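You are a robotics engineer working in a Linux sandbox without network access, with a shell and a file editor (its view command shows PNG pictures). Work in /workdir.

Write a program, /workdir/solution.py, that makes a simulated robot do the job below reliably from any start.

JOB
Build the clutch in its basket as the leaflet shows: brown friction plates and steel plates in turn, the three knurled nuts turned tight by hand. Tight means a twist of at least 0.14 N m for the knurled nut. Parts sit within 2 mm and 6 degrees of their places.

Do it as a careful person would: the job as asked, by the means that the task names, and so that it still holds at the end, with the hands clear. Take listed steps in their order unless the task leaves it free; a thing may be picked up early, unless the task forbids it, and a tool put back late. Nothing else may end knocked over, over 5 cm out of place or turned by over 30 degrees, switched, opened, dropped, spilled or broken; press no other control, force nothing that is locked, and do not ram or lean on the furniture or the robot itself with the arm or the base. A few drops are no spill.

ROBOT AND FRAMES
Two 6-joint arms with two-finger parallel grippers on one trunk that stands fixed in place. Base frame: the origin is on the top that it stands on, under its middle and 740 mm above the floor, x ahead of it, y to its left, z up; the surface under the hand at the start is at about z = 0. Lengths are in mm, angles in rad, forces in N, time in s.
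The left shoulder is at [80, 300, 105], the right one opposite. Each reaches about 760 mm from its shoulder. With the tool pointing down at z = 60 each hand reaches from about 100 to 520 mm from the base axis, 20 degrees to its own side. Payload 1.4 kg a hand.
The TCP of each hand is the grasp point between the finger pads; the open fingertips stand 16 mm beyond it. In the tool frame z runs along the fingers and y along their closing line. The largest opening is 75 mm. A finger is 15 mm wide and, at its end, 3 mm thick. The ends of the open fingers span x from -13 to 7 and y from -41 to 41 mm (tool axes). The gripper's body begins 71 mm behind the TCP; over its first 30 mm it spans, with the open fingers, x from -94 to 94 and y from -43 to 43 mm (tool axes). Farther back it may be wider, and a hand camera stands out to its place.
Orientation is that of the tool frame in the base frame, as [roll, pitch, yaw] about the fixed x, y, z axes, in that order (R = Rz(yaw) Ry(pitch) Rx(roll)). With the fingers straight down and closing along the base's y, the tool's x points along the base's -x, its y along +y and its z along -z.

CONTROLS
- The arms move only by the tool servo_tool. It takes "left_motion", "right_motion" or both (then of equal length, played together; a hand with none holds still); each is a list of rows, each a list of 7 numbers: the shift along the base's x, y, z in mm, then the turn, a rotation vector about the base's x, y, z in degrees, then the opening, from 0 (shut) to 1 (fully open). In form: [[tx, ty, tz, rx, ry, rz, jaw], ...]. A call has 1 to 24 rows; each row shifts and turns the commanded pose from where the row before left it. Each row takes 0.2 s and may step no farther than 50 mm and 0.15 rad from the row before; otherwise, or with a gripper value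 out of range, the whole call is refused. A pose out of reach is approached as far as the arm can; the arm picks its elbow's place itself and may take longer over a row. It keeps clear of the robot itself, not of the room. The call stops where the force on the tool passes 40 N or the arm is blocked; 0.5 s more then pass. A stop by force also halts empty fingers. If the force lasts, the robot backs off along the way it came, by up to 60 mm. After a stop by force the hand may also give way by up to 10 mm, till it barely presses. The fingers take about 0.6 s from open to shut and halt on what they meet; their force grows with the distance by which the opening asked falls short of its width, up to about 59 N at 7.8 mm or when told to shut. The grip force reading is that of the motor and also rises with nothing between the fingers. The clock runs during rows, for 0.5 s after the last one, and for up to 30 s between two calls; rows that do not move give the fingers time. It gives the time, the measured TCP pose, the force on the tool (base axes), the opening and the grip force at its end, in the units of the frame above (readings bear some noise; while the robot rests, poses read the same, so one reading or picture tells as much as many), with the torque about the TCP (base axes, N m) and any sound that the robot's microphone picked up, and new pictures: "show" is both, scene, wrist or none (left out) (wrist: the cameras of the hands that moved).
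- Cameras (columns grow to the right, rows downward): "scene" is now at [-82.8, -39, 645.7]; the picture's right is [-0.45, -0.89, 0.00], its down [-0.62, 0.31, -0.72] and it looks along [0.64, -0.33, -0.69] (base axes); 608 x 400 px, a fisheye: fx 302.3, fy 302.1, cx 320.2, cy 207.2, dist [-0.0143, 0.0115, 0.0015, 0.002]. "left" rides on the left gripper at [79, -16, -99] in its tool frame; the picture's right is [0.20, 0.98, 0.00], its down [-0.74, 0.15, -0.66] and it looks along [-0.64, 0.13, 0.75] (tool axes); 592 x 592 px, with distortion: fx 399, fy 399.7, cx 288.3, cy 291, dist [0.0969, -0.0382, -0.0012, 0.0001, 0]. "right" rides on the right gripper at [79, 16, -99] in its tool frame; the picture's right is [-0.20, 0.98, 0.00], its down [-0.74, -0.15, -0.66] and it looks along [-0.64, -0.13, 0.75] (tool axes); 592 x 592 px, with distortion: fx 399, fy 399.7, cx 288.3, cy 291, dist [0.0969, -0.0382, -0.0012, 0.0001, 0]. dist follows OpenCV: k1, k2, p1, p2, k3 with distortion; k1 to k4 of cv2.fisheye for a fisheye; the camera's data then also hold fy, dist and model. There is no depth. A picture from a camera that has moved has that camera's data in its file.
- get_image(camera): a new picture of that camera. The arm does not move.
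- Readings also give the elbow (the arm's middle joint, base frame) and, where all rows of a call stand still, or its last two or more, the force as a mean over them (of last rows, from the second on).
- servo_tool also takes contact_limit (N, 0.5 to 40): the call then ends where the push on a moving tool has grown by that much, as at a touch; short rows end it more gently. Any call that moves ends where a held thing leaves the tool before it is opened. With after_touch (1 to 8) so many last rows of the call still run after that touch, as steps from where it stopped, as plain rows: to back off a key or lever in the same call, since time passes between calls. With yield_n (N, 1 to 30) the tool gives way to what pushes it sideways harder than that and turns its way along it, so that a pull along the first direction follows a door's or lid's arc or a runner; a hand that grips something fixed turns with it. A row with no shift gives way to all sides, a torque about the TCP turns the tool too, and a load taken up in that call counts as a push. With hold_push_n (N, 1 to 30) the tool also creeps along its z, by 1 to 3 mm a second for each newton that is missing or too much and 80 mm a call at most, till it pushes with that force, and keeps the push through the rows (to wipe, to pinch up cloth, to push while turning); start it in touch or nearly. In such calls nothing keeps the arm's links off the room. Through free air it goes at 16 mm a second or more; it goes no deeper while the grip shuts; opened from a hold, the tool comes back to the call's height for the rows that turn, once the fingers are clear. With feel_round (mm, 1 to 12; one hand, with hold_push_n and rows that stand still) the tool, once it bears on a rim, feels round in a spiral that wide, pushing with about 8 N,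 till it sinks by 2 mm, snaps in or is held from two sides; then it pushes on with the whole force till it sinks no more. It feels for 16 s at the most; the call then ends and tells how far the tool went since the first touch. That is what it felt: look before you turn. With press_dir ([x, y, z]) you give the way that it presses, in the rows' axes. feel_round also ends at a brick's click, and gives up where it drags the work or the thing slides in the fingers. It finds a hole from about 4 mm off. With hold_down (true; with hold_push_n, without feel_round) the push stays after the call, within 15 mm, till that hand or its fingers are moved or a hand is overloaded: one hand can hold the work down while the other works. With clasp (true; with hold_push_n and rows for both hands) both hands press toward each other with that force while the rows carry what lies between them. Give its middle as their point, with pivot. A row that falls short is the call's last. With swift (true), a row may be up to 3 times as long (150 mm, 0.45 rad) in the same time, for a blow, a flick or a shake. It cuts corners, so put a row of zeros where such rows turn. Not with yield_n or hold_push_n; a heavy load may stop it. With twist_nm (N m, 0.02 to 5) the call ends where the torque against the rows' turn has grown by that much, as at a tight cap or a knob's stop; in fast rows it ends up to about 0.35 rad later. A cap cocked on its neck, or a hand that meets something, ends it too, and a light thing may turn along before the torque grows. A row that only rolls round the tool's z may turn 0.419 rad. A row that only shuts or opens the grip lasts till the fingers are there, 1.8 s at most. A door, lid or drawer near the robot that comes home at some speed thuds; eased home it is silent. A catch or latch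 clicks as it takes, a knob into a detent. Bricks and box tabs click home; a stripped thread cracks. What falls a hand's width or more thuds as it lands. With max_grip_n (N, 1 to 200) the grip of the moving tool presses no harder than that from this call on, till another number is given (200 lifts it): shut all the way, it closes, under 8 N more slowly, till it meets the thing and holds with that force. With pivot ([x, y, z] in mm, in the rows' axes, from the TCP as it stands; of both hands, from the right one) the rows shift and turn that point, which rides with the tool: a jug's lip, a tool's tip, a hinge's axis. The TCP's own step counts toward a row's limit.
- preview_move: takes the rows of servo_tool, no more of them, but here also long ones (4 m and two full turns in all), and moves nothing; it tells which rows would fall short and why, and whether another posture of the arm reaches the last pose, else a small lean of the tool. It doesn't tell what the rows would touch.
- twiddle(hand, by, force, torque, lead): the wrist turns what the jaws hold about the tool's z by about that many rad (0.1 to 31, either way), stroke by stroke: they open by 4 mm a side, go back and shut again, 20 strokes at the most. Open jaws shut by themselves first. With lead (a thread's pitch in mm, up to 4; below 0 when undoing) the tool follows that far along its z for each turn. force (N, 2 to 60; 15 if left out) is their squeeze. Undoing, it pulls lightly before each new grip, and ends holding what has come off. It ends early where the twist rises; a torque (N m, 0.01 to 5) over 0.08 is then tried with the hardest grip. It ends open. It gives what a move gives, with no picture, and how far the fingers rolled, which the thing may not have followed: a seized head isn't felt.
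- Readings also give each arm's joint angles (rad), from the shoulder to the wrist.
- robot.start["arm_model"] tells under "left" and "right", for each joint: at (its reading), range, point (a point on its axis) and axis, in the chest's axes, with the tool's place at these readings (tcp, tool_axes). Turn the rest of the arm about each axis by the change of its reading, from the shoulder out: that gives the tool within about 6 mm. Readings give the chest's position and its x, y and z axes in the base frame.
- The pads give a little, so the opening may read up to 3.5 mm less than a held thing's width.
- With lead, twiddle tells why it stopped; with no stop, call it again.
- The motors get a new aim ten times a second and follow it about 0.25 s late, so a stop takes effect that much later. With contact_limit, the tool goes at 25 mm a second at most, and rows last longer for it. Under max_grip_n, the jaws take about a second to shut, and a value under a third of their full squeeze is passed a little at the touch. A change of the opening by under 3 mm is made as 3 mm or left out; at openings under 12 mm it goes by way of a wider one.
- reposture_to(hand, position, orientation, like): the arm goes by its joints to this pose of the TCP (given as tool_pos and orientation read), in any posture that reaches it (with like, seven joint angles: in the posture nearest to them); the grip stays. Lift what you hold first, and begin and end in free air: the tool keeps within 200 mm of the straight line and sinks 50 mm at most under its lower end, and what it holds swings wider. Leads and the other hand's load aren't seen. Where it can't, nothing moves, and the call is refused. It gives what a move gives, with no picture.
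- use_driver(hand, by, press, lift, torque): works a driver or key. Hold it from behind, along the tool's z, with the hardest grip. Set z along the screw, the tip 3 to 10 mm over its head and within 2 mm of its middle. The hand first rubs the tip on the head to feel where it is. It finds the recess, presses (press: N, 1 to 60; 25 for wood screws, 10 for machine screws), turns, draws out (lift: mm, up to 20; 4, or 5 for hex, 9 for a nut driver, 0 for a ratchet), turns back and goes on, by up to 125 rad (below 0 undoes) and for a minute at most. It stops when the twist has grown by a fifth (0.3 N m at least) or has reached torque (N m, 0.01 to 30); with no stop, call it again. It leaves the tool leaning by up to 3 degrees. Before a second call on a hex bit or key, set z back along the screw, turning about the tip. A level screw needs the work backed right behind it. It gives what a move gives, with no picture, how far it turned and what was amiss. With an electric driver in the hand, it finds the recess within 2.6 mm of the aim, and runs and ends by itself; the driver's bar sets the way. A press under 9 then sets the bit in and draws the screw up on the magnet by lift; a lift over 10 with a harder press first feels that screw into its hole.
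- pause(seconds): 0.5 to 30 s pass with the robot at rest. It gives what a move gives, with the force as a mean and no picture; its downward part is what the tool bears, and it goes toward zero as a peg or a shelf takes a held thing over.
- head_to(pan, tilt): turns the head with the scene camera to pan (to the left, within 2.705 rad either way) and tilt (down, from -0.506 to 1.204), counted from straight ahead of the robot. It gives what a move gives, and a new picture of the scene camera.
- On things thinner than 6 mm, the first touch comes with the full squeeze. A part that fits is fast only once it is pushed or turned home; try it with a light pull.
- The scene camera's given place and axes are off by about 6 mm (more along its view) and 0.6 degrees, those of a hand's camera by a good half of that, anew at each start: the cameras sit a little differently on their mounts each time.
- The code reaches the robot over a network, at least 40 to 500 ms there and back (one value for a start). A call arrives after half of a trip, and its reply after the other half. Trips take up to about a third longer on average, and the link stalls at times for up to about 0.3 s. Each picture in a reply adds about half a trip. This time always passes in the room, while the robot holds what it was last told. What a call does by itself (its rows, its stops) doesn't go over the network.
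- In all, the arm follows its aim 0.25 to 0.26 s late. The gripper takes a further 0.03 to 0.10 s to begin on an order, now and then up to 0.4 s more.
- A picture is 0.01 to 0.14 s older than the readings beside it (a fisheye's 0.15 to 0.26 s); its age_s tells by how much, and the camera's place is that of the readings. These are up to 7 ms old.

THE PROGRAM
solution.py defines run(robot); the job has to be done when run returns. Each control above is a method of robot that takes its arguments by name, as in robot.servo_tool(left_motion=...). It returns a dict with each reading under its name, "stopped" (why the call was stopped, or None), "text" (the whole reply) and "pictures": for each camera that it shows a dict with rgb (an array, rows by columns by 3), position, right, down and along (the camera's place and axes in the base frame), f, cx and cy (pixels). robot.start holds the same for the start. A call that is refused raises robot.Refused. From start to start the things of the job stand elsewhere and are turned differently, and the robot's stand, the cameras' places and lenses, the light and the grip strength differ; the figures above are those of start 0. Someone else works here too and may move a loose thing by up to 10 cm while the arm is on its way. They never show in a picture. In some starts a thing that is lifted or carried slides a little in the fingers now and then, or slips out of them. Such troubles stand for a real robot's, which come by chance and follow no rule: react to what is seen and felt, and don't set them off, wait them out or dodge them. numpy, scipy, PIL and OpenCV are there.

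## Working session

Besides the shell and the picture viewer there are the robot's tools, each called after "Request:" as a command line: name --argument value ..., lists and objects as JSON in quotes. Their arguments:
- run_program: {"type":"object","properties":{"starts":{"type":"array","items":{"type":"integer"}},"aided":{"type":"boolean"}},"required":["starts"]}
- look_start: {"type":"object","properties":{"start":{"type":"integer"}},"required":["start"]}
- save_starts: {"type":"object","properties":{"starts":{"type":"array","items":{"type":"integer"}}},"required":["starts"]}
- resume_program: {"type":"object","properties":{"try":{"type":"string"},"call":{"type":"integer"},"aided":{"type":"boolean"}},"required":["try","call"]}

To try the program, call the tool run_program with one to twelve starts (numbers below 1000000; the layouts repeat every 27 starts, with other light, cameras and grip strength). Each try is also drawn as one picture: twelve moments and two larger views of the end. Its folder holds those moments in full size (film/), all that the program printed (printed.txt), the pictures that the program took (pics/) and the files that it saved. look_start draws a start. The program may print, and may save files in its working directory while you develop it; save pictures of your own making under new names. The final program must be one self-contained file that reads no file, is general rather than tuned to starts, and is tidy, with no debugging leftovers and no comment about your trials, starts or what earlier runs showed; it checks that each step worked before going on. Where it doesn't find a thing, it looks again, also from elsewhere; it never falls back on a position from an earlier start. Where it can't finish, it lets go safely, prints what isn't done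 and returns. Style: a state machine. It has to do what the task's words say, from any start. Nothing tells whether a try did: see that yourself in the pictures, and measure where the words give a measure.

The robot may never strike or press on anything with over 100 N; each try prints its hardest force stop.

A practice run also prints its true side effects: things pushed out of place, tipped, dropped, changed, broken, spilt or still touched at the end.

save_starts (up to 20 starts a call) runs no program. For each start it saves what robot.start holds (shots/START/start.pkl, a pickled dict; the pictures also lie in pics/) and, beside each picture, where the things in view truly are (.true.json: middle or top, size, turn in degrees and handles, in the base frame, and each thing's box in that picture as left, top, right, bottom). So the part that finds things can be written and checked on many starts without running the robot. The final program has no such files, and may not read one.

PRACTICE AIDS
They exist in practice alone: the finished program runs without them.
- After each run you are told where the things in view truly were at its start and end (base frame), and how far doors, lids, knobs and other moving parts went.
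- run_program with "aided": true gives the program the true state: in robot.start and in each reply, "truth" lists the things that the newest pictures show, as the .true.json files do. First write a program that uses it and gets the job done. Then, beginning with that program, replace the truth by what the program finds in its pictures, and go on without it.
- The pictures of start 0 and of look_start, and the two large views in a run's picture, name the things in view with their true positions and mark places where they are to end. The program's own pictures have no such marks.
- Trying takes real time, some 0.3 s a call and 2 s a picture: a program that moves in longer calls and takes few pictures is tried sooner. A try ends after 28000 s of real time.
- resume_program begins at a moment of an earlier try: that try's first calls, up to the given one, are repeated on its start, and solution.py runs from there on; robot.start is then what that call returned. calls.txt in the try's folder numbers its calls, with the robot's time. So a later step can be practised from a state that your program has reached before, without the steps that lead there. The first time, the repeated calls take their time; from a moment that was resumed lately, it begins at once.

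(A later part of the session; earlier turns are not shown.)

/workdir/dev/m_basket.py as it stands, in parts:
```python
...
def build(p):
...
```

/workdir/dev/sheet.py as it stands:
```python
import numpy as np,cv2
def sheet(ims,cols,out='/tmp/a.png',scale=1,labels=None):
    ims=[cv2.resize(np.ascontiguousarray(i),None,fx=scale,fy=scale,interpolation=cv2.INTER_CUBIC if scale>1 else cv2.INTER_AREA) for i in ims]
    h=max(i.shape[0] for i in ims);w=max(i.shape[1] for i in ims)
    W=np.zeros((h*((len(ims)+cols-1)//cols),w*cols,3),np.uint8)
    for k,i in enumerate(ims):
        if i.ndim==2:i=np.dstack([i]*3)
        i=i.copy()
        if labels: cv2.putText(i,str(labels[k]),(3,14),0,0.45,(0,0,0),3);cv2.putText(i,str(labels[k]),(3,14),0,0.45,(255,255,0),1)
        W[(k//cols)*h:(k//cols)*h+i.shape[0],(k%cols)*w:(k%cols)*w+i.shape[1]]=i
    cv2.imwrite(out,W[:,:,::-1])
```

View /tmp/a.png

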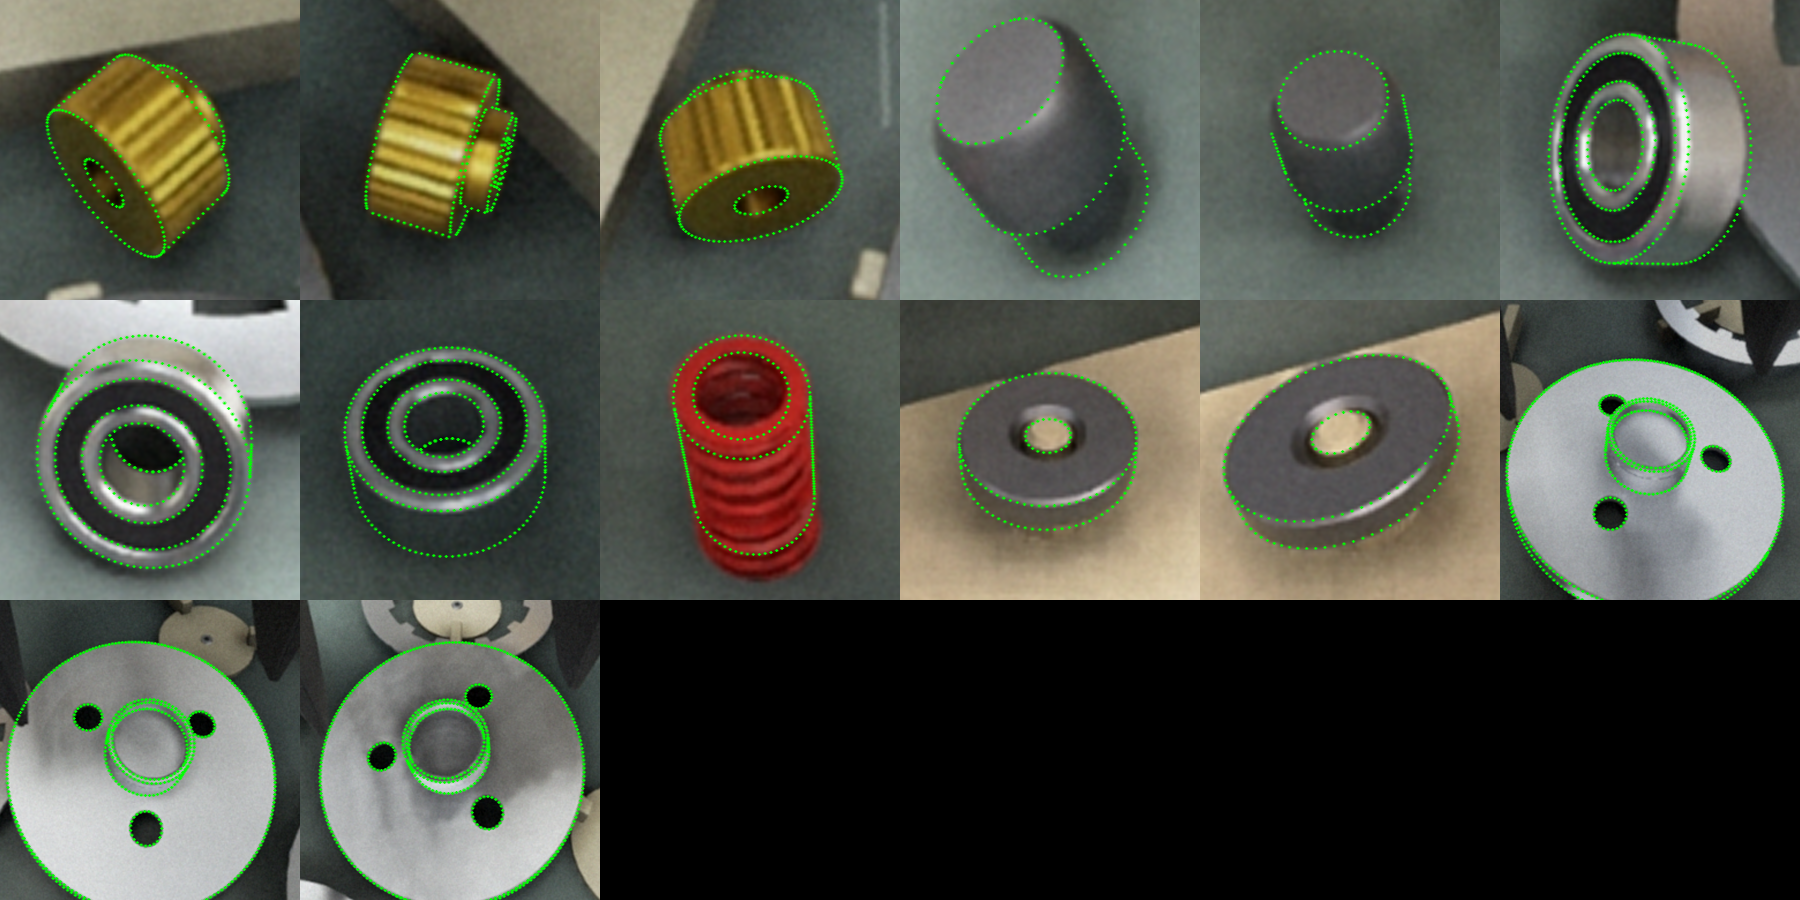

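```bash
cd /workdir
cat > dev/lay.py <<'E'
import json,glob,numpy as np,sys
SH={'friction plate':'F','steel clutch plate':'S','clutch spring':'spr','release bearing':'bear','lifter pin':'pin','knurled nut':'nut','pressure plate':'PP','spring retainer':'ret'}
def things(s):
    out=[]
    for f in glob.glob(f'/workdir/shots/{s}/pics/000_*.true.json'):
        for t in json.load(open(f))['things']:
            if not any(t['name']==o['name'] and t['centre']==o['centre'] for o in out): out.append(t)
    return out
if __name__=='__main__':
  for s in range(27):
    T=things(s);b=[t for t in T if 'basket' in t['name']][0];a=np.radians(b['yaw']+90);R=np.array([[np.cos(a),np.sin(a)],[-np.sin(a),np.cos(a)]])
    k=lambda t:R@(np.array(t['centre'][:2])-b['centre'][:2])
    o=[]
    for t in T:
        n=SH.get(t['name'],t['name'][:7]);c=t['centre'];r=np.hypot(c[0]-60,c[1]+300);l=np.hypot(c[0]-60,c[1]-300)
        if n=='leaflet': o.insert(0,'L(%d,%d,%d)'%(*k(t),t['yaw']-b['yaw']));continue
        if n not in SH.values(): continue
        if t['tilt']>6 or (r>590 and n not in('ret',)) or r<150: o.append('%s(%d,%d,%d t%d r%d l%d)'%(n,*k(t),c[2],t['tilt'],r,l))
    print(s,b['centre'][:2],len(T),' '.join(o))
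E
python dev/lay.py
```

```text
0 [290.0, -200.0] 16 L(317,41,0) F(-110,-165,14 t0 r136 l675) PP(48,-268,20 t12 r324 l816)
1 [290.0, -100.0] 16 F(-110,-165,14 t0 r125 l577) PP(30,-381,17 t8 r316 l823) bear(39,-107,13 t51 r284 l573) spr(251,378,14 t0 r751 l481) spr(-110,421,14 t0 r632 l121)Traceback (most recent call last):
  File "/workdir/dev/lay.py", line 11, in <module>
    T=things(s);b=[t for t in T if 'basket' in t['name']][0];a=np.radians(b['yaw']+90);R=np.array([[np.cos(a),np.sin(a)],[-np.sin(a),np.cos(a)]])
                  ~~~~~~~~~~~~~~~~~~~~~~~~~~~~~~~~~~~~~~~^^^
IndexError: list index out of range
```

```bash
cd /workdir; python - <<'E'
s=open('dev/lay.py').read()
s=s.replace("b=[t for t in T if 'basket' in t['name']][0];","b=([t for t in T if 'basket' in t['name']]+[dict(centre=[417,-219] if s in(4,5,7,10,14,15,16,19,24) else [290,-999],yaw=-45 if s in(4,5,7,10,14,15,16,19,24) else -90)])[0];")
open('dev/lay.py','w').write(s)
E
python dev/lay.py
```

```text
0 [290.0, -200.0] 16 L(317,41,0) F(-110,-165,14 t0 r136 l675) PP(48,-268,20 t12 r324 l816)
1 [290.0, -100.0] 16 F(-110,-165,14 t0 r125 l577) PP(30,-381,17 t8 r316 l823) bear(39,-107,13 t51 r284 l573) spr(251,378,14 t0 r751 l481) spr(-110,421,14 t0 r632 l121)
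2 [290, -999] 16 F(-110,734,14 t0 r125 l577) PP(-69,573,22 t8 r204 l743) spr(253,1207,14 t0 r700 l491) spr(208,1217,14 t0 r678 l445)
3 [290.0, -100.0] 16 L(314,20,0) F(-110,-165,14 t0 r125 l577) spr(213,326,14 t0 r687 l449) spr(124,424,14 t0 r717 l354) spr(283,289,14 t0 r708 l524)
4 [417.0, -219.0] 16 L(323,30,1) PP(-12,-314,23 t2 r590 l942) bear(-88,-164,14 t31 r422 l810)
5 [417, -219] 16 PP(-60,-283,20 t12 r539 l919) pin(-14,-387,10 t0 r653 l1015) nut(196,-230,7 t0 r661 l853)
6 [290, -999] 16 PP(-30,323,17 t8 r425 l996)
7 [417, -219] 13 L(322,-19,0) PP(11,-366,18 t9 r646 l991) bear(-96,-430,5 t0 r660 l1071) spr(245,441,14 t0 r607 l220)
8 [290.0, -100.0] 16 F(-110,-165,14 t0 r125 l577) bear(191,-258,5 t180 r424 l781) spr(145,429,14 t0 r732 l376) spr(232,262,14 t0 r653 l482) nut(48,-146,12 t38 r283 l612) nut(103,-195,9 t39 r333 l681)
9 [290.0, -100.0] 16 F(-110,-165,14 t0 r125 l577) PP(-18,-246,19 t11 r216 l679) spr(79,478,14 t0 r745 l318) spr(251,258,14 t0 r664 l501) spr(267,430,14 t0 r802 l497) nut(100,-176,10 t90 r330 l663)
10 [417.0, -219.0] 14 L(321,20,0)
11 [290, -999] 16 F(-110,734,14 t0 r125 l577) pin(94,550,7 t90 r356 l816) spr(229,1226,14 t0 r698 l464) spr(-17,1313,14 t0 r649 l213)
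12 [290.0, -100.0] 16 F(-109,-168,26 t27 r125 l580) PP(-31,-229,19 t10 r201 l659) spr(245,373,14 t0 r744 l475) spr(173,450,14 t0 r764 l406) nut(114,-81,9 t41 r364 l591) nut(43,-138,12 t73 r279 l603)
13 [290, -999] 16 F(-110,684,14 t0 r120 l626) PP(23,585,22 t7 r277 l757) spr(194,1123,14 t0 r599 l459)
14 [417.0, -219.0] 16 L(318,9,-2) PP(-48,-325,19 t11 r582 l958) pin(185,-297,10 t0 r699 l919) nut(218,-251,7 t0 r691 l876)
15 [417, -219] 16 bear(-13,-202,13 t54 r496 l832) nut(188,-132,7 t0 r596 l755) nut(230,-231,7 t0 r688 l859)
16 [417, -219] 14 L(313,22,1) PP(-41,-336,23 t1 r595 l968) bear(-144,-257,13 t52 r481 l914)
17 [290.0, -100.0] 16 L(312,8,0) F(-110,-165,14 t0 r125 l577) PP(-8,-246,21 t13 r226 l683) spr(-6,437,14 t0 r675 l227) spr(204,283,14 t0 r649 l449)
18 [290, -999] 16 F(-110,684,14 t0 r120 l626) spr(170,1274,14 t0 r700 l400)
19 [417.0, -219.0] 16 PP(70,-372,16 t7 r683 l993) pin(174,-359,7 t90 r736 l981) nut(146,-224,19 t0 r619 l844) nut(221,-260,7 t0 r700 l886)
20 [290.0, -150.0] 16 F(-110,-165,14 t0 r120 l626) spr(67,443,14 t0 r663 l297) nut(71,-122,10 t49 r302 l646)
21 [290.0, -100.0] 16 F(-110,-165,14 t0 r125 l577) spr(28,436,14 t0 r686 l260)
22 [290.0, -200.0] 16 L(316,-22,-1) F(-110,-165,14 t0 r136 l675) spr(37,447,14 t0 r608 l272) spr(97,410,14 t0 r605 l339)
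23 [290.0, -100.0] 16 F(-110,-165,14 t0 r125 l577) PP(-5,-276,19 t10 r237 l712) bear(15,-180,14 t34 r245 l629) spr(175,451,14 t0 r766 l408) spr(257,359,14 t0 r741 l488)
24 [417.0, -219.0] 13 L(317,33,0) PP(-50,-378,17 t9 r629 l1011)
25 [290.0, -100.0] 16 L(313,56,-2) F(-110,-165,14 t0 r125 l577) spr(204,399,14 t0 r739 l434) spr(-79,414,14 t0 r632 l151)
26 [290, -999] 16 F(-110,634,14 t0 r136 l675) spr(225,1142,14 t0 r635 l481)
```

```bash
mkdir -p /workdir/src; cd /workdir/src
cat > a_geometry.py <<'E'
"""Builds the clutch in its basket: plates, pressure plate, bearing, pin, springs, retainers and nuts.

Everything is reckoned in the frame of the work fixture: the origin on the table under the basket,
x toward the racks, z up. Edge models of the fixture and of the parts are fitted to the pictures;
the fits on the fixture also correct the arms' readings. A state machine finds each part, clears it,
takes it, lines it up over its place by sight, sets it and checks it.
"""
from dataclasses import dataclass, field
from itertools import product

import cv2
import numpy as np
from numpy import cos, pi, radians, sin
from numpy.linalg import inv, norm
from scipy.spatial import ConvexHull, cKDTree

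# ---------------------------------------------------------------- geometry

UP = np.array([0.0, 0.0, 1.0])
DOWN = np.diag([-1.0, 1.0, -1.0])


def unit(v):
    v = np.asarray(v, float)
    return v / (norm(v, axis=-1, keepdims=True) + 1e-12)


def rx(a):
    return np.array([[1, 0, 0], [0, cos(a), -sin(a)], [0, sin(a), cos(a)]])


def ry(a):
    return np.array([[cos(a), 0, sin(a)], [0, 1, 0], [-sin(a), 0, cos(a)]])


def rz(a):
    return np.array([[cos(a), -sin(a), 0], [sin(a), cos(a), 0], [0, 0, 1]])


def rot(v):
    return cv2.Rodrigues(np.array(v, float))[0]


def rotvec(R):
    v = np.array([R[2, 1] - R[1, 2], R[0, 2] - R[2, 0], R[1, 0] - R[0, 1]]) / 2
    c = (np.trace(R) - 1) / 2
    if c < -0.99:
        return cv2.Rodrigues(np.array(R, float))[0].ravel()
    return v * np.arctan2(norm(v), c) / norm(v) if norm(v) > 1e-9 else v


def swing(a, b):
    """The shortest turn that takes direction a to direction b."""
    a, b = unit(a), unit(b)
    axis = np.cross(a, b)
    if norm(axis) < 1e-6 and a @ b < 0:
        return rot(pi * unit(np.cross(a, [0.6, 0.8, 0.01])))
    return rot(unit(axis) * np.arctan2(norm(axis), a @ b))


def pose(R=None, p=(0, 0, 0)):
    T = np.eye(4)
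    T[:3, 3] = p
    if R is not None:
        T[:3, :3] = R
    return T


def apply(T, points):
    return np.asarray(points, float) @ T[:3, :3].T + T[:3, 3]


def nudge(T, d):
    """T shifted by d[:3] and turned about its own origin by d[3:]."""
    return pose(rot(d[3:]) @ T[:3, :3], T[:3, 3] + d[:3])


def gap(A, B):
    """The nudge that takes A to B."""
    return np.r_[B[:3, 3] - A[:3, 3], rotvec(B[:3, :3] @ A[:3, :3].T)]


def lifted(T, height):
    return pose(None, height * UP) @ T


def tilt(T):
    """Degrees between a thing's axis and the vertical."""
    return np.degrees(np.arccos(np.clip(T[2, 2], -1, 1)))


def spread(xy, z, lean, yaw):
    """A pose's covariance from its standard deviations in mm and degrees."""
    return np.diag(np.r_[xy, xy, z, radians([lean, lean, yaw])] ** 2)


def box(xs, ys, zs):
    """Corners of a box; the first four go round its face at zs[0]."""
    round_about = ((0, 0), (1, 0), (1, 1), (0, 1))
    return np.array([(xs[i], ys[j], z) for z in zs for i, j in round_about], float)


def faces(corners):
    return np.unique(ConvexHull(corners).equations.round(3), axis=0)

E
cat > b_shapes.py <<'E'

# ---------------------------------------------------------------- models of the things

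class Shape:
    """A solid of turned profiles and convex blocks, with points along the edges that show."""

    def __init__(self, step=1.5):
        self.step = step
        self.points, self.tangents = np.zeros((0, 3)), np.zeros((0, 3))
        self.cones, self.blocks, self.corners, self.skins = [], [], [], {}

    def edge(self, points, tangents):
        self.points = np.vstack([self.points, points])
        self.tangents = np.vstack([self.tangents, tangents])
        return self

    def circle(self, r, z, at=(0, 0), arc=(0, 360)):
        first, last = radians(arc)
        n = max(4, int(max(r, 3) * (last - first) / self.step))
        a = first + (np.arange(n) + 0.5) * (last - first) / n
        return self.edge(np.c_[at[0] + r * cos(a), at[1] + r * sin(a), 0 * a + z], np.c_[-sin(a), cos(a), 0 * a])

    def line(self, a, b):
        a, b = np.array(a, float), np.array(b, float)
        n = max(1, int(norm(b - a) / self.step + 0.37))
        return self.edge(a + np.outer((np.arange(n) + 0.5) / n, b - a), np.tile(unit(b - a), (n, 1)))

    def lathe(self, profile, rims, at=(0, 0), sides=True):
        """A profile of (r, z) turned about the vertical; rims lists the profile's points that show as edges."""
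        for k in rims:
            self.circle(*profile[k], at)
        self.cones += [(*at, *a, *b, sides) for a, b in zip(profile, profile[1:])]
        return self

    def block(self, corners, edges=(), turn=0):
        corners = np.array(corners, float) @ rz(radians(turn)).T
        self.corners.append(corners)
        self.blocks.append(faces(corners))
        for path in edges:
            for a, b in zip(path, path[1:]):
                self.line(corners[a], corners[b])
        return self

    def outline(self, eye):
        """Edge points and tangents, with the flanks of the turned solids as they show from the eye."""
        points, tangents = [self.points], [self.tangents]
        for x, y, r0, z0, r1, z1, sides in self.cones:
            if not sides or z1 - z0 < 1.4:
                continue
            e = eye[:2] - (x, y)
            k = (r0 + (r1 - r0) * (eye[2] - z0) / (z1 - z0)) / (norm(e) + 1e-9)
            if abs(k) >= 1:
                continue
            n = max(1, int((z1 - z0) / self.step + 0.37))
            for a in np.arctan2(e[1], e[0]) + np.array([-1, 1]) * np.arccos(k):
                low, high = (np.array([x + r * cos(a), y + r * sin(a), z]) for r, z in ((r0 + .02, z0), (r1 + .02, z1)))
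                points.append(low + np.outer((np.arange(n) + 0.5) / n, high - low))
                tangents.append(np.tile(unit(high - low), (n, 1)))
        return np.vstack(points), np.vstack(tangents)

    def hides(self, eye, P, grow=-0.15):
        """Which of the points P the solid hides from the eye."""
        length = norm(eye - P, axis=1)
        D = (eye - P) / length[:, None]
        hidden = np.zeros(len(P), bool)
        with np.errstate(all='ignore'):
            for x, y, r0, z0, r1, z1, _ in self.cones:
                X, Y = P[:, 0] - x, P[:, 1] - y
                if abs(z1 - z0) < 1e-3:
                    t = (z0 - P[:, 2]) / D[:, 2]
                    r = np.hypot(X + t * D[:, 0], Y + t * D[:, 1])
                    hidden |= (t > 0.5) & (t < length) & (r > min(r0, r1)) & (r < max(r0, r1))
                    continue
                slope = (r1 - r0) / (z1 - z0)
                r, w = r0 + slope * (P[:, 2] - z0), slope * D[:, 2]
                a, b = D[:, 0] ** 2 + D[:, 1] ** 2 - w * w, X * D[:, 0] + Y * D[:, 1] - r * w
                root = np.sqrt(b * b - a * (X * X + Y * Y - r * r))
                for t in ((root - b) / a, (-root - b) / a):
                    z = P[:, 2] + t * D[:, 2]
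                    hidden |= (t > 0.5) & (t < length) & (z > min(z0, z1)) & (z < max(z0, z1))
            for planes in self.blocks:
                d = planes[:, :3] @ D.T
                t = (grow - planes[:, :3] @ P.T - planes[:, 3:]) / np.where(np.abs(d) < 1e-9, 1e-9, d)
                hidden |= np.maximum(np.where(d < 0, t, 0).max(0), 0) < np.minimum(np.where(d < 0, 1e9, t).min(0), length)
        return hidden

    def skin(self, step):
        """Points all over the surface, about a step apart."""
        if step not in self.skins:
            points = []
            for x, y, r0, z0, r1, z1, _ in self.cones:
                for t in np.linspace(0, 1, int(np.hypot(r1 - r0, z1 - z0) / step) + 2):
                    r = r0 + t * (r1 - r0)
                    a = np.linspace(0, 2 * pi, int(2 * pi * r / step) + 6, endpoint=False)
                    points.append(np.c_[x + r * cos(a), y + r * sin(a), 0 * a + z0 + t * (z1 - z0)])
            for corners in self.corners:
                for a, b, c in corners[ConvexHull(corners).simplices]:
                    n = int(max(norm(a - b), norm(b - c), norm(c - a)) / step) + 2
                    s, t = (g.ravel() for g in np.meshgrid(*[np.linspace(0, 1, n)] * 2))
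                    points.append((a + np.outer(s, b - a) + np.outer(t, c - a))[s + t < 1.0001])
            points = np.vstack(points)
            self.skins[step] = points[np.unique((points / (0.6 * step)).round(), axis=0, return_index=True)[1]]
        return self.skins[step]

    def size(self):
        """Centre and radius of a ball round the solid."""
        if 'ball' not in self.skins:
            points = self.skin(8)
            centre = (points.min(0) + points.max(0)) / 2
            self.skins['ball'] = centre, norm(points - centre, axis=1).max() + 2
        return self.skins['ball']


POSTS = [rz(k * 2 * pi / 3) @ [26.45, 0, 0] for k in range(3)]
HUB_TOP, STUD_TOP, STACK_FLOOR = 57.45, 102.0, 36.5


def basket_shape():
    s = Shape().block(box((-67.85, 67.85), (-67.85, 67.85), (7, 0)), [(0, 1, 2, 3, 0)])
    for at in product((-60.4, 60.4), repeat=2):
        s.circle(4.2, 7.3, at)
    s.lathe([(63.5, 7), (63.5, 19), (58, 19), (58, 24), (0, 24)], (), sides=False)
    s.lathe([(51, 35.5), (51, STACK_FLOOR), (34.1, STACK_FLOOR), (34.1, 54.5), (32, HUB_TOP), (0, HUB_TOP)],
            (1, 3, 4), sides=False)
    levels = ((52.5, 8.93, 24), (57.55, 8.93, 24), (52.5, 8.93, 57.8), (57.55, 8.93, 57.8),
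              (55.15, 14.65, 62), (57.55, 14.65, 62))
    for k, side in product(range(6), (1, -1)):
        corners = []
        for r, half_slot, z in levels:
            a = pi / 6 - np.arcsin(half_slot / r)
            corners += [(r, 0, z), (r * cos(a), side * r * sin(a), z)]
        s.block(corners, [(1, 5, 9, 11, 7, 3), (4, 5, 7), (8, 9), (10, 11)], 60 * k)
    spline = [(r, y, z) for z in (STACK_FLOOR, 53.75) for r in (33.1, 37.8) for y in (-4.5, 4.5)]
    spline += [(r, y, HUB_TOP) for r in (33.5, 31.5) for y in (-0.6, 0.6)]
    for k in range(12):
        s.block(spline, [(2, 6, 8), (3, 7, 9), (6, 7), (2, 3)], 15 + 30 * k)
    for post in POSTS:
        s.lathe([(5, HUB_TOP), (5, 86.5), (3, 88.5), (3, 101.3), (2.3, STUD_TOP), (0, STUD_TOP)], (0, 1, 4), post[:2])
    return s


def stand_shape():
    s = Shape(2).lathe([(24, 0), (24, 3), (0, 3)], (1,)).circle(3, 3.2)
    for k in range(3):
        s.block(box((20, 55), (-3, 3), (12, 0)), [(0, 1, 2, 3, 0), (1, 5), (2, 6)], 120 * k)
    return s


def rack_shape():
    s = Shape(3).block(box((-22, 22), (-150, 150), (12, 0)), [(0, 1, 2, 3, 0)])
    for at in product((-16, 16), (-144, 144)):
        s.circle(2.7, 12.2, at)
    return s


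def friction_shape():
    s = Shape().lathe([(51, -1.5), (51, 1.5), (38.5, 1.5), (38.5, -1.5), (51, -1.5)], ())
    s.circle(50.3, 1.5).circle(39, 1.5)
    for k in range(6):
        s.block(box((50.4, 57.5), (-7.75, 7.75), (1.5, -1.5)), [(0, 1, 2, 3)], 30 + 60 * k)
    for k in range(24):
        R = rz(radians(15 * k + 0.9))
        s.line(R @ [39, 0, 1.5], R @ [50.3, 0, 1.5])
    return s


def steel_shape():
    s = Shape().lathe([(51, -1), (51, 1), (38.5, 1), (38.5, -1), (51, -1)], (0, 1))
    tooth = [(r, y, z) for z in (1, -1) for r, y in ((38.3, 3.65), (35, 3.25), (35, -3.25), (38.3, -3.65))]
    for k in range(12):
        s.circle(38.5, 1, arc=(30 * k + 5.4, 30 * k + 24.6)).block(tooth, [(0, 1, 2, 3)], 30 * k)
    return s


def pressure_shape():
    s = Shape().lathe([(0, -10), (51, -10), (51, -4), (15.7, -4), (15.7, 10), (14.3, 10), (13.3, 9), (13.3, 4), (0, 4)],
                      (1, 2, 3, 4, 5))
    for post in POSTS:
        s.circle(5.55, -4, post[:2])
    return s


def finger_shape(width):
    sections = ((16, -5, 7, 0, 2.8), (-10.5, -27.6, 6.6, 0.7, 7.7), (-35, -50.1, 6.9, 2.4, 17.6), (-71, -94, 7, 0, 18))
    s = Shape(1)
    for side in (1, -1):
        rings = [box((x0, x1), side * (width / 2 + np.array([y0, y1])), (z,)) for z, x0, x1, y0, y1 in sections]
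        for k, edges in enumerate(([(4, 0, 1, 2, 6)], [(0, 4), (2, 6)], [])):
            s.block(np.vstack(rings[k:k + 2]), edges)
    return s


@dataclass(eq=False)
class Kind:
    """A kind of part. Its origin is its middle, its z the axis that points up once it is built in."""
    name: str
    count: int
    shape: Shape
    radius: float
    half: float                 # half of the height
    colour: str
    fold: int = 0               # degrees after which it looks the same again; 0 if it is round
    either_way: bool = False    # the same when upside down
    grip_radius: float = 0
    grip_heights: tuple = ()


FRICTION = Kind('friction plate', 4, friction_shape(), 51, 1.5, 'brown', 60, True)
STEEL = Kind('steel plate', 3, steel_shape(), 51, 1, 'metal', 30, True)
PRESSURE = Kind('pressure plate', 1, pressure_shape(), 51, 10, 'metal', 120, False, 15.7, (3, 6))
BEARING = Kind('release bearing', 1,
               Shape(0.8).lathe([(5.1, -5), (13, -5), (13, 5), (10.8, 5), (7.35, 5), (5.1, 5), (5.1, -5)], range(6))
               .circle(10.8, -5).circle(7.35, -5),
               13, 5, 'metal', 0, True, 13, (3, 1))
PIN = Kind('lifter pin', 1,
           Shape(0.8).lathe([(0, -10.25), (4.7, -10.25), (4.7, -1.3), (7.5, -1.3), (7.5, 8.75), (6, 10.25), (0, 10.25)],
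                            (1, 3, 5)),
           7.5, 10.25, 'grey', 0, False, 7.5, (5, 7.5))
SPRING = Kind('spring', 3, Shape(0.8).lathe([(5.9, -14), (8.5, -14), (8.5, 14), (5.9, 14), (5.9, -14)], range(4)),
              8.5, 14, 'red', 0, True, 8.5, (7, 10, 0))
RETAINER = Kind('spring retainer', 3,
                Shape(0.8).lathe([(4.5, -2), (10, -2), (10, 2), (4.5, 2), (3.3, 0.8), (3.3, -0.8), (4.5, -2)], range(4)),
                10, 2, 'grey', 0, True, 10, (0.5, 2.7))
NUT = Kind('knurled nut', 3,
           Shape(0.8).lathe([(3.27, -7), (6.1, -7), (6.1, -3.6), (10, -3.6), (10, 7), (3.27, 7), (3.27, -7)], range(6)),
           10, 7, 'yellow', 0, False, 10, (2.5, 5))
PLATES = (FRICTION, STEEL, PRESSURE)
SMALL = (BEARING, PIN, SPRING, RETAINER, NUT)

BASKET, STAND, RACK = basket_shape(), stand_shape(), rack_shape()
STANDS = list(product((-110, 30), (-305, -165, 165, 305)))
FIXTURE = ([(BASKET, pose())] + [(STAND, pose(None, (x, y, 0))) for x, y in STANDS]
           + [(RACK, pose(None, (135, y, 0))) for y in (-240, 240)])

E
cd /workdir; python - <<'E'
import pickle,sys
sys.path.insert(0,'dev')
par,_=pickle.load(open('dev/p4.pkl','rb'));print({k:round(float(v),2) for k,v in par.items()})
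d=pickle.load(open('shots/0/start.pkl','rb'));print(d.keys());print({k:v for k,v in d['pictures']['right'].items() if k!='rgb'})
from sheet import *
ims=[pickle.load(open(f'shots/{s}/start.pkl','rb'))['pictures']['scene']['rgb'] for s in (1,4,7,19,22,6)]
sheet(ims,3)
E
```

```text
{'b': 67.85, 'zb': 5.03, 'a': 60.41, 'wr': 3.36, 'zf': 35.0, 'rfl': 50.94, 'zfl': 36.51, 'ri': 52.51, 'ro': 57.58, 'w': 8.93, 'zt': 61.94, 'zc': 57.84, 'rt': 55.15, 'wt': 14.65, 'rh': 31.98, 'zh': 57.45, 'rh2': 34.13, 'zh2': 54.53, 'rs': 37.82, 'ws': 4.53, 'zs': 53.74, 'R': 26.45, 'rp': 4.95, 'zp': 86.47, 'rst': 2.94, 'ztop': 102.41, 'rtop': 1.92, 'km': 1.0}
dict_keys(['stopped', 'text', 'clock', 'left_tool_pos', 'left_orientation', 'left_ft_force', 'left_moment', 'left_width', 'left_grip_force', 'left_joint angles', 'left_elbow', 'right_tool_pos', 'right_orientation', 'right_ft_force', 'right_moment', 'right_width', 'right_grip_force', 'right_joint angles', 'right_elbow', 'chest position', 'chest axes', 'head pan, tilt', 'pictures', 'arm_model'])
{'position': array([ 320.8, -281.6,  223.2]), 'right': array([ 0.2035,  0.9791, -0.0045]), 'down': array([ 0.757 , -0.1545,  0.6348]), 'along': array([ 0.6208, -0.1327, -0.7727]), 'f': 399.0, 'cx': 288.3, 'cy': 291.0, 'fy': 399.7, 'dist': array([ 0.0969, -0.0382, -0.0012,  0.0001,  0.    ]), 'model': 'radial', 'age_s': 0.044}
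```

View /tmp/a.png

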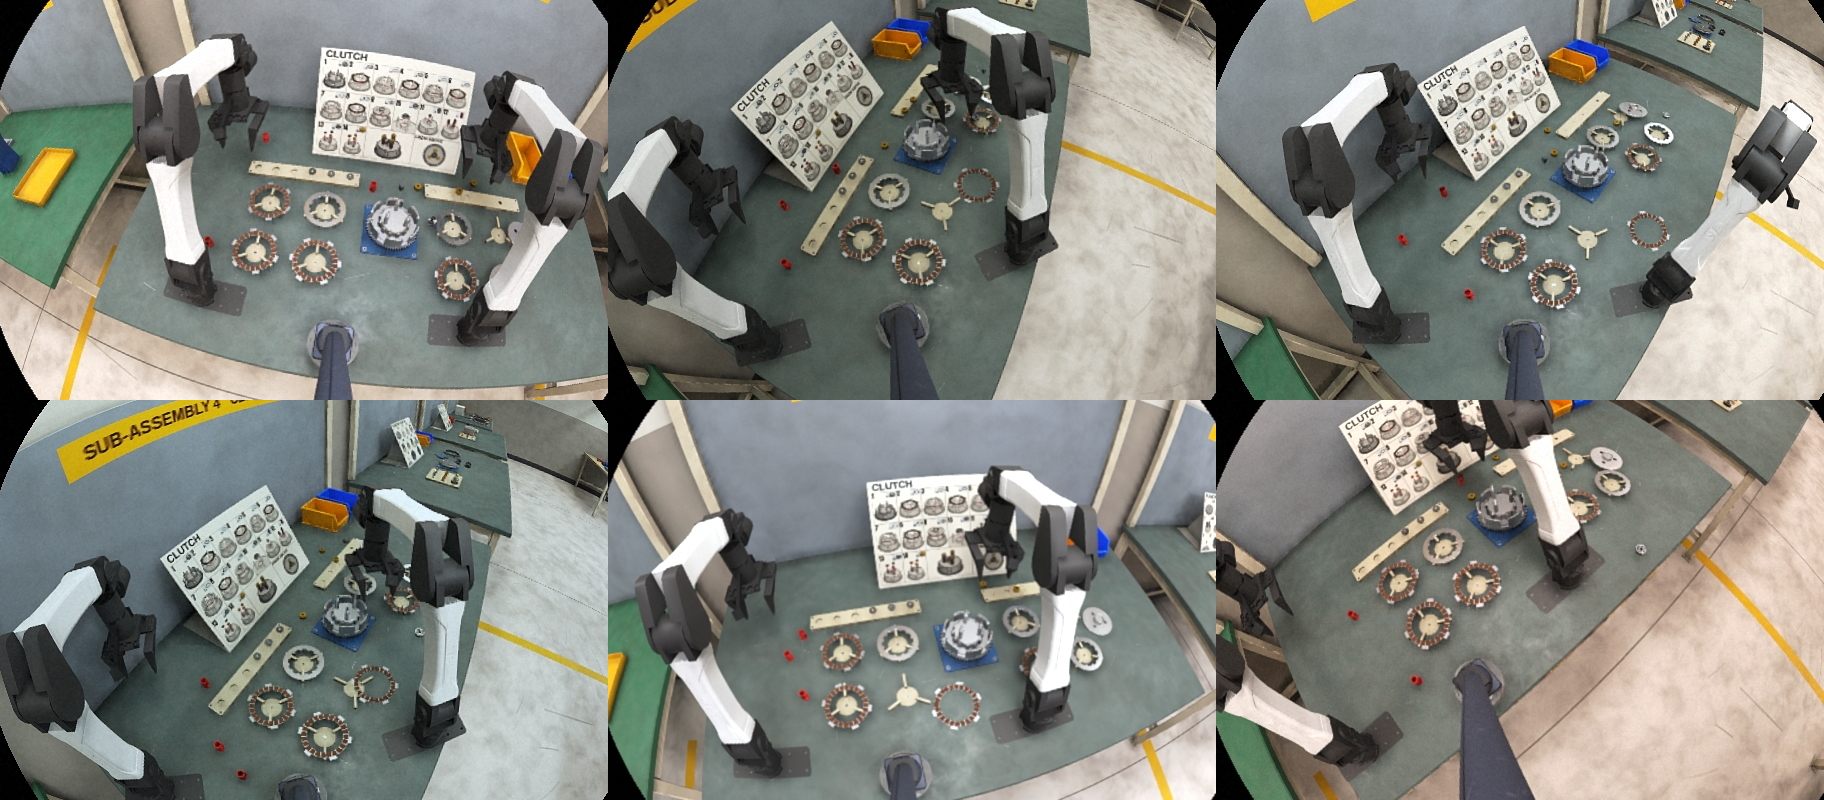

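```bash
cd /workdir/src
cat > c_vision.py <<'E'

# ---------------------------------------------------------------- pictures and edge fits

@dataclass
class Fit:
    T: np.ndarray
    score: float = 0.0          # how much of the outline lies on edges of the picture
    count: int = 0              # edge points in sight
    info: np.ndarray = None     # what the picture tells of the pose (an inverse covariance)


class View:
    """A picture, its lens, its camera's pose T, and the known solids that may stand in front of things."""

    def __init__(self, picture):
        self.rgb = np.ascontiguousarray(picture['rgb'])
        u, _, vt = np.linalg.svd(np.array([picture['right'], picture['down'], picture['along']], float).T)
        self.given = self.T = pose(u @ vt, picture['position'])
        self.focal = np.array([picture['f'], picture.get('fy', picture['f'])])
        self.centre = np.array([picture['cx'], picture['cy']])
        self.dist = np.array(picture['dist'], float)
        self.fisheye = picture['model'] == 'fisheye'
        self.soft = cv2.GaussianBlur(22 * np.sqrt(self.rgb.astype(np.float32) + 12), (0, 0), 0.7)
        self.solids, self.cache = [], {}

    @property
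    def eye(self):
        return self.T[:3, 3]

    def project(self, P):
        X, k = (np.asarray(P, float) - self.eye) @ self.T[:3, :3], self.dist
        if self.fisheye:
            r = np.hypot(X[..., 0], X[..., 1]) + 1e-9
            t = np.arctan2(r, X[..., 2])
            scale = t * np.polyval([k[3], k[2], k[1], k[0], 1], t * t) / r
            return X[..., :2] * scale[..., None] * self.focal + self.centre
        z = np.maximum(X[..., 2], 1e-3)
        x, y = X[..., 0] / z, X[..., 1] / z
        r2 = np.minimum(x * x + y * y, 1.6)
        g = 1 + r2 * (k[0] + r2 * (k[1] + r2 * k[4]))
        return np.stack([x * g + 2 * k[2] * x * y + k[3] * (r2 + 2 * x * x),
                         y * g + 2 * k[3] * x * y + k[2] * (r2 + 2 * y * y)], -1) * self.focal + self.centre

    def rays(self, uv):
        uv = np.asarray(uv, float)
        lens = np.array([[self.focal[0], 0, self.centre[0]], [0, self.focal[1], self.centre[1]], [0, 0, 1]])
        undistort = cv2.fisheye.undistortPoints if self.fisheye else cv2.undistortPoints
        flat = undistort(uv.reshape(-1, 1, 2), lens, self.dist).reshape(uv.shape)
        return unit(np.concatenate([flat, np.ones(flat.shape[:-1] + (1,))], -1)) @ self.T[:3, :3].T

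    def ground(self, uv, z):
        """Where the pixels' rays meet the height z."""
        d = self.rays(uv)
        return self.eye + d * ((z - self.eye[2]) / np.minimum(d[..., 2], -1e-3))[..., None]

    def scale(self, p):
        """Pixels to a millimetre at p."""
        return self.focal[0] / norm(p - self.eye)

    def framed(self, uv, border=3):
        return np.all((uv > border) & (uv < np.array(self.rgb.shape[1::-1]) - 1 - border), axis=-1)

    def shows(self, P, but=None):
        """Which points are in the picture, with no known solid in front of them."""
        seen = self.framed(self.project(P))
        for shape, T in self.solids:
            if T is but:
                continue
            centre, radius = shape.size()
            back = inv(T)
            eye, Q = apply(back, self.eye), apply(back, P)
            near = seen & (norm(np.cross(unit(Q - eye), centre - eye), axis=1) < radius)
            if near.any():
                seen[near] = ~shape.hides(eye, Q[near], 0.5)
        return seen

    def edges(self, shape, T, but=None):
        """The shape's edge points that are in sight, and their tangents, in its own frame."""
        eye = apply(inv(T), self.eye)
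        P, D = shape.outline(eye)
        keep = norm(np.cross(unit(P - eye), D), axis=1) > 0.3
        keep[keep] = ~shape.hides(eye, P[keep])
        keep[keep] = self.shows(apply(T, P[keep]), but)
        return P[keep], D[keep]

    def trace(self, P, D):
        """Pixels and picture normals of edge points."""
        uv = self.project(P)
        return uv, unit(self.project(P + 0.2 * D) - uv)[:, ::-1] * [1, -1]

    def steps(self, uv, normal, reach):
        """The strongest changes of colour along each normal: their offsets and weights."""
        s = np.arange(-reach - 0.5, reach + 0.6, 0.5)
        line, along = uv[:, None] + s[:, None] * normal[:, None], 1.2 * normal[:, None, ::-1] * [1, -1]
        a, b, c = (sample(self.soft, line + k * along) for k in (-1, 0, 1))
        mean = (a + b + c) / 3
        g = np.maximum(norm(mean[:, 2:] - mean[:, :-2], axis=-1) - norm(c - a, axis=-1)[:, 1:-1] / 2.4, 0)
        left, mid, right = g[:, :-2], g[:, 1:-1], g[:, 2:]
        peak = np.where((mid > left) & (mid >= right) & (mid > 3), mid, 0)
        at = s[2:-2] + 0.25 * (left - right) / np.minimum(left - 2 * mid + right, -1e-6) * (peak > 0)
        best = np.argsort(-peak, 1)[:, :4]
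        peak = np.take_along_axis(peak, best, 1)
        return np.take_along_axis(at, best, 1), peak / (peak + 12)

    def fit(self, shape, T, cov, prior=None, sigmas=(4, 2.5, 1.5, 1, 0.7), but=None):
        """Draws the shape from T onto the picture's edges; cov is how far it may be from the prior pose."""
        prior, stiffness = T if prior is None else prior, inv(cov)
        for k, sigma in enumerate(sigmas):
            if k % 2 == 0:
                P, D = self.edges(shape, T, but)
            if len(P) < 8:
                return Fit(T)
            X = apply(T, P)
            uv, normal = self.trace(X, D @ T[:3, :3].T)
            at, strength = self.steps(uv, normal, int(2.5 * sigma + 2))
            G = np.stack([((self.project(X + 0.01 * e) - uv) * normal).sum(1) * 100 for e in np.eye(3)], 1)
            J, off, d = np.c_[G, np.cross(X - T[:3, 3], G)], gap(prior, T), np.zeros(6)
            for _ in range(8):
                pull = strength * np.exp(-0.5 * ((at - (J @ d)[:, None]) / sigma) ** 2)
                total = pull.sum(1)
                found = total / (total + 0.25)
                weight = found / (2 * sigma ** 2)
                info = J.T @ (J * weight[:, None])
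                d = np.linalg.solve(info + stiffness,
                                    J.T @ (weight * (pull * at).sum(1) / (total + 1e-9)) - stiffness @ off)
            T = nudge(T, d)
        return Fit(T, found.mean(), len(P), info)

    def grain(self):
        """The edges' directions as doubled angles, weighted by how clear the edges are."""
        if 'grain' not in self.cache:
            gx, gy = cv2.Sobel(self.soft, -1, 1, 0) / 8, cv2.Sobel(self.soft, -1, 0, 1) / 8
            xx, yy, xy = (gx * gx).sum(2), (gy * gy).sum(2), (gx * gy).sum(2)
            m = np.sqrt(xx + yy) + 1e-6
            weight = (m > 2) / ((m + 8) * m)
            self.cache['grain'] = cv2.GaussianBlur(np.dstack([(xx - yy) * weight, 2 * xy * weight]), (0, 0), 1.5)
        return self.cache['grain']

    def slide(self, shape, T, reach, but=None):
        """Slides the shape across the picture, by up to reach pixels, to where its outline matches best."""
        P, D = self.edges(shape, T, but)
        if len(P) < 8:
            return Fit(T)
        uv, n = self.trace(apply(T, P), D @ T[:3, :3].T)
        pixel = uv.round().astype(int)
        (x0, y0), (x1, y1) = pixel.min(0), pixel.max(0) + 1
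        template = np.zeros((y1 - y0, x1 - x0, 2), np.float32)
        np.add.at(template, (pixel[:, 1] - y0, pixel[:, 0] - x0),
                  np.c_[n[:, 0] ** 2 - n[:, 1] ** 2, 2 * n[:, 0] * n[:, 1]])
        padded = cv2.copyMakeBorder(self.grain(), *[reach] * 4, cv2.BORDER_CONSTANT)
        match = cv2.matchTemplate(padded[y0:y1 + 2 * reach, x0:x1 + 2 * reach], template, cv2.TM_CCORR) / len(P)
        _, score, _, place = cv2.minMaxLoc(match)
        turn = swing(*self.rays([uv.mean(0), uv.mean(0) + place - reach]))
        return Fit(pose(turn, self.eye - turn @ self.eye) @ T, score, len(P))

    def search(self, shape, guesses, cov, reach, keep=4, but=None):
        """The best fit from several guesses."""
        slid = sorted((self.slide(shape, T, reach, but) for T in guesses), key=lambda f: -f.score)
        return max((self.fit(shape, f.T, cov, but=but) for f in slid[:keep]), key=lambda f: f.score)


def sample(image, uv):
    uv = np.asarray(uv, np.float32)
    grid = uv if uv.ndim == 3 else uv[None]
    values = cv2.remap(image, grid[..., 0], grid[..., 1], cv2.INTER_LINEAR, borderMode=cv2.BORDER_REPLICATE)
    return values if uv.ndim == 3 else values[0]


class Group:
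    """Several placed shapes, fitted as one."""

    def __init__(self, members):
        self.members = members

    def outline(self, eye):
        points, tangents = [], []
        for shape, T in self.members:
            own_eye = apply(inv(T), eye)
            P, D = shape.outline(own_eye)
            keep = ~shape.hides(own_eye, P)
            points.append(apply(T, P[keep]))
            tangents.append(D[keep] @ T[:3, :3].T)
        return np.vstack(points), np.vstack(tangents)

    def hides(self, eye, P):
        return (norm(P[:, :2], axis=1) > 90) & BASKET.hides(eye, P)


KIT = Group(FIXTURE)

E
cat > d_arm.py <<'E'

# ---------------------------------------------------------------- the arms

LOWEST = np.array([-2.583, -1.536, 0.27, -1.536, 0.035, -2.059])
HIGHEST = np.array([3.019, 2.059, 3.054, 1.536, 3.107, 2.059])
OPEN = 75.0
ROWS = 24

# An arm's errors: its stand (6), its joints' zeros (6), their sag (3), its hand (6), and what changes from place to place (6).
ERROR_SIZES = np.r_[12, 12, 8, radians([0.7, 0.7, 1.2]), radians([2.5] * 6), radians([0.5] * 3),
                    2, 2, 2, radians([0.6] * 3), 0.8, 0.8, 0.8, radians([0.25] * 3)]
LOCAL = slice(21, 27)


class Arm:
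    """One arm: its kinematics, what has been learnt of their errors, and its moves."""

    def __init__(self, robot, hand):
        self.robot, self.hand, self.sign = robot, hand, 1 if hand == 'right' else -1
        self.foot = np.array([60.0, -300 * self.sign, 105])
        self.stand = pose()         # the robot's base frame in the fixture's frame
        self.errors, self.cov = np.zeros(27), np.diag(ERROR_SIZES ** 2)
        self.mount = None           # the camera in the tool frame
        self.calibrated = False
        self.jaw = OPEN
        self.q = None
        self.read(robot.start)

    # -- the arm as it is read

    def chain(self, q):
        """The places of shoulder, elbow and both wrist joints, and the tool's pose, in the base frame."""
        R = rz(self.sign * q[0])
        joints = [self.foot + R @ [20, 0, 0]]
        for angle, link in zip(q[1:4], ([0, 0, 264], [-60, 0, 245], [0, 0, 74])):
            R = R @ ry(angle)
            joints.append(joints[-1] + R @ link)
        R = R @ rx(self.sign * (q[4] - pi / 2)) @ rz(self.sign * q[5])
        return np.array(joints), pose(R, joints[-1] + R @ [44, 0, 166.3])

    def angles(self, T):
        """Joint angles for a tool pose in the base frame; beyond reach the elbow comes out straight."""
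        R = T[:3, :3]
        wrist = T[:3, 3] - R @ [44, 0, 166.3] - self.foot
        azimuth = np.arctan2(wrist[1], wrist[0])
        local = rz(-azimuth) @ R
        lean, pitch = -np.arcsin(np.clip(local[1, 2], -1, 1)), np.arctan2(local[0, 2], local[2, 2]) % (2 * pi)
        rest = rx(-lean) @ ry(-pitch) @ local
        u, v = np.hypot(*wrist[:2]) - 20 - 74 * sin(pitch), wrist[2] - 74 * cos(pitch)
        forearm = np.hypot(60, 245)
        bend = np.arccos(np.clip((u * u + v * v - 264 ** 2 - forearm ** 2) / (2 * 264 * forearm), -1, 1))
        shoulder = np.arctan2(u, v) - np.arctan2(forearm * sin(bend), 264 + forearm * cos(bend))
        elbow = bend + np.arctan2(60, 245)
        return np.array([self.sign * azimuth, shoulder, elbow, pitch - shoulder - elbow,
                         pi / 2 + self.sign * lean, self.sign * np.arctan2(rest[1, 0], rest[0, 0])])

    def read(self, reply):
        roll, pitch, yaw = reply[self.hand + '_orientation']
        reading = pose(rz(yaw) @ ry(pitch) @ rx(roll), reply[self.hand + '_tool_pos'])
        if self.q is not None:
            self.forget(norm(gap(self.reading, reading) * [1, 1, 1, 150, 150, 150]))
        self.reading, self.q = reading, self.angles(reading)
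        self.width, self.force = reply[self.hand + '_width'], np.array(reply[self.hand + '_ft_force'])
        return reply

    # -- the arm as it truly stands

    @staticmethod
    def bent(q, errors):
        """How far the joints truly stand from their readings."""
        hand, forearm, upper_arm = 150 * sin(q[1:4].sum()), 250 * sin(q[1] + q[2] - 0.24), 264 * sin(q[1])
        levers = np.array([upper_arm + forearm + hand, forearm + hand, hand]) / 400
        return errors[6:12] + np.r_[0, errors[12:15] * levers, 0, 0]

    def ends(self, errors):
        return nudge(self.stand, errors[:6]), nudge(pose(), errors[15:21] + errors[LOCAL])

    def tool(self, q=None, errors=None):
        """The tool's true pose at the readings q."""
        q, errors = self.q if q is None else q, self.errors if errors is None else errors
        stand, hand = self.ends(errors)
        return stand @ self.chain(q + self.bent(q, errors))[1] @ hand

    def joints(self, q):
        return apply(self.ends(self.errors)[0], self.chain(q + self.bent(q, self.errors))[0])

    def base(self):
        return apply(self.ends(self.errors)[0], self.foot)

    def solve(self, T, margin=0.04):
        """The readings at which the tool truly has the pose T, or None."""
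        stand, hand = self.ends(self.errors)
        true = self.angles(inv(stand) @ T @ inv(hand))
        q = true - self.bent(true - self.bent(true, self.errors), self.errors)
        within = np.all(q > LOWEST + margin) and np.all(q < HIGHEST - margin) and true[2] > LOWEST[2]
        return q if within else None

    def facing(self, p, pitch=0, roll=0):
        """A tool pose at p, leaning away from the arm's base by pitch degrees."""
        out = np.asarray(p, float) - self.base()
        return pose(rz(np.arctan2(out[1], out[0])) @ ry(-radians(pitch)) @ rz(radians(roll)) @ DOWN, p)

    def forget(self, travel):
        """What was learnt for one place fades as the arm moves on."""
        fade = np.ones(27)
        fade[LOCAL] = np.exp(-0.03 - travel / 120) if travel > 0.3 else 1
        self.errors = self.errors * fade
        self.cov = self.cov * np.outer(fade, fade) + np.diag((1 - fade ** 2) * ERROR_SIZES ** 2)

    def sensitivity(self, about):
        """How each error moves the world as the camera sees it, as a nudge about a point."""
        anchor = pose(None, about)
        seen = inv(self.tool()) @ anchor
        return np.array([gap(anchor, self.tool(errors=self.errors + 1e-4 * e) @ seen) for e in np.eye(27)]).T / -1e-4

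    def learn(self, J, anchor, fit):
        """Takes in where a picture shows the fixture."""
        S, info = J @ self.cov @ J.T, 0.05 * fit.info
        gain = self.cov @ J.T
        self.errors = self.errors + gain @ np.linalg.solve(S, gap(anchor, fit.T))
        self.cov = self.cov - gain @ info @ inv(S @ info + np.eye(6)) @ gain.T
        self.cov = (self.cov + self.cov.T) / 2

    # -- moves

    def play(self, path, **options):
        """Runs through the joint readings in path, a row for each."""
        poses = [self.chain(q)[1] for q in [self.q] + list(path)]
        steps = [gap(a, b) for a, b in zip(poses, poses[1:])]
        rows = [[*map(float, np.r_[d[:3], np.degrees(d[3:])]), self.jaw / OPEN] for d in steps]
        while True:
            reply = self.read(self.robot.servo_tool(**{self.hand + '_motion': rows[:ROWS]}, **options))
            rows = rows[ROWS:]
            if reply['stopped'] or not rows:
                return reply

    def between(self, a, b, step):
        """Joint readings from a to b, so that the tool steps no farther than step."""
        poses = [self.chain(a + t * (b - a))[1] for t in np.linspace(0, 1, 9)]
        steps = np.array([gap(A, B) for A, B in zip(poses, poses[1:])])
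        n = int(8 * max(norm(steps[:, :3], axis=1).max() / step, norm(steps[:, 3:], axis=1).max() / 0.13)) + 1
        return [a + (b - a) * (k + 1) / n for k in range(n)]

    def follow(self, route, step=35, **options):
        """Goes through the joint readings of a route."""
        return self.play([q for a, b in zip([self.q] + route, route) for q in self.between(a, b, step)], **options)

    def glide(self, goal, step=10, **options):
        """Goes in a straight line to a true pose."""
        start = self.tool()
        d = gap(start, goal)
        n = int(max(norm(d[:3]) / step, norm(d[3:]) / 0.08)) + 1
        route = [self.solve(nudge(start, d * (k + 1) / n), 0) for k in range(n)]
        if route[-1] is None:
            raise Trouble('the %s arm cannot reach that far' % self.hand)
        return self.follow([q for q in route if q is not None], 45, **options)

    def settle(self, goal, within=0.4, tries=5):
        """Works off what the soft joints leave between the tool and its goal."""
        for _ in range(tries):
            d = gap(self.tool(), goal)
            if norm(d[:3]) < within and norm(d[3:]) < radians(1.5 * within):
                break
            self.glide(goal)

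    def grip(self, width, **options):
        self.jaw = float(np.clip(width, 0, OPEN))
        return self.play([self.q], **options)


class Trouble(Exception):
    """A step did not work."""

E
cat > ../build.sh <<'E'
#!/bin/bash
# build.sh [dev main file]  -> solution.py
cd /workdir
cat src/[a-z]_*.py > /tmp/sol.py
if [ -n "$1" ]; then cat dev/logproxy.py "$1" >> /tmp/sol.py; fi
python -m py_compile /tmp/sol.py && cp /tmp/sol.py solution.py && cat src/[a-z]_*.py > dev/sol.py
E
chmod +x ../build.sh; cd ..; ls runs/008_start9 runs/008_start9/pics | head -20; cat runs/008_start9/calls.txt | head -5; cat runs/008_start9/pics/$(ls runs/008_start9/pics | sed -n 7p) | head -c 600
```

```text
runs/008_start9:
calls.txt
film
film.png
log.pkl
pics
printed.txt
solution.py

runs/008_start9/pics:
000_left.json
000_left.png
000_right.json
000_right.png
000_scene.json
000_scene.png
003_right.json
003_right.png
006_right.json
006_right.png
1 1.1 s reposture_to
2 2.2 s pause
3 2.2 s get_image
4 3.4 s reposture_to
5 4.5 s pause
{"position": [301.0, -266.0, 143.9], "right": [0.1335, 0.9903, 0.0375], "down": [0.621, -0.113, 0.7757], "along": [0.7723, -0.0802, -0.63], "f": 399.0, "cx": 288.3, "cy": 291.0, "fy": 399.7, "dist": [0.0969, -0.0382, -0.0012, 0.0001, 0], "model": "radial", "age_s": 0.038}
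```

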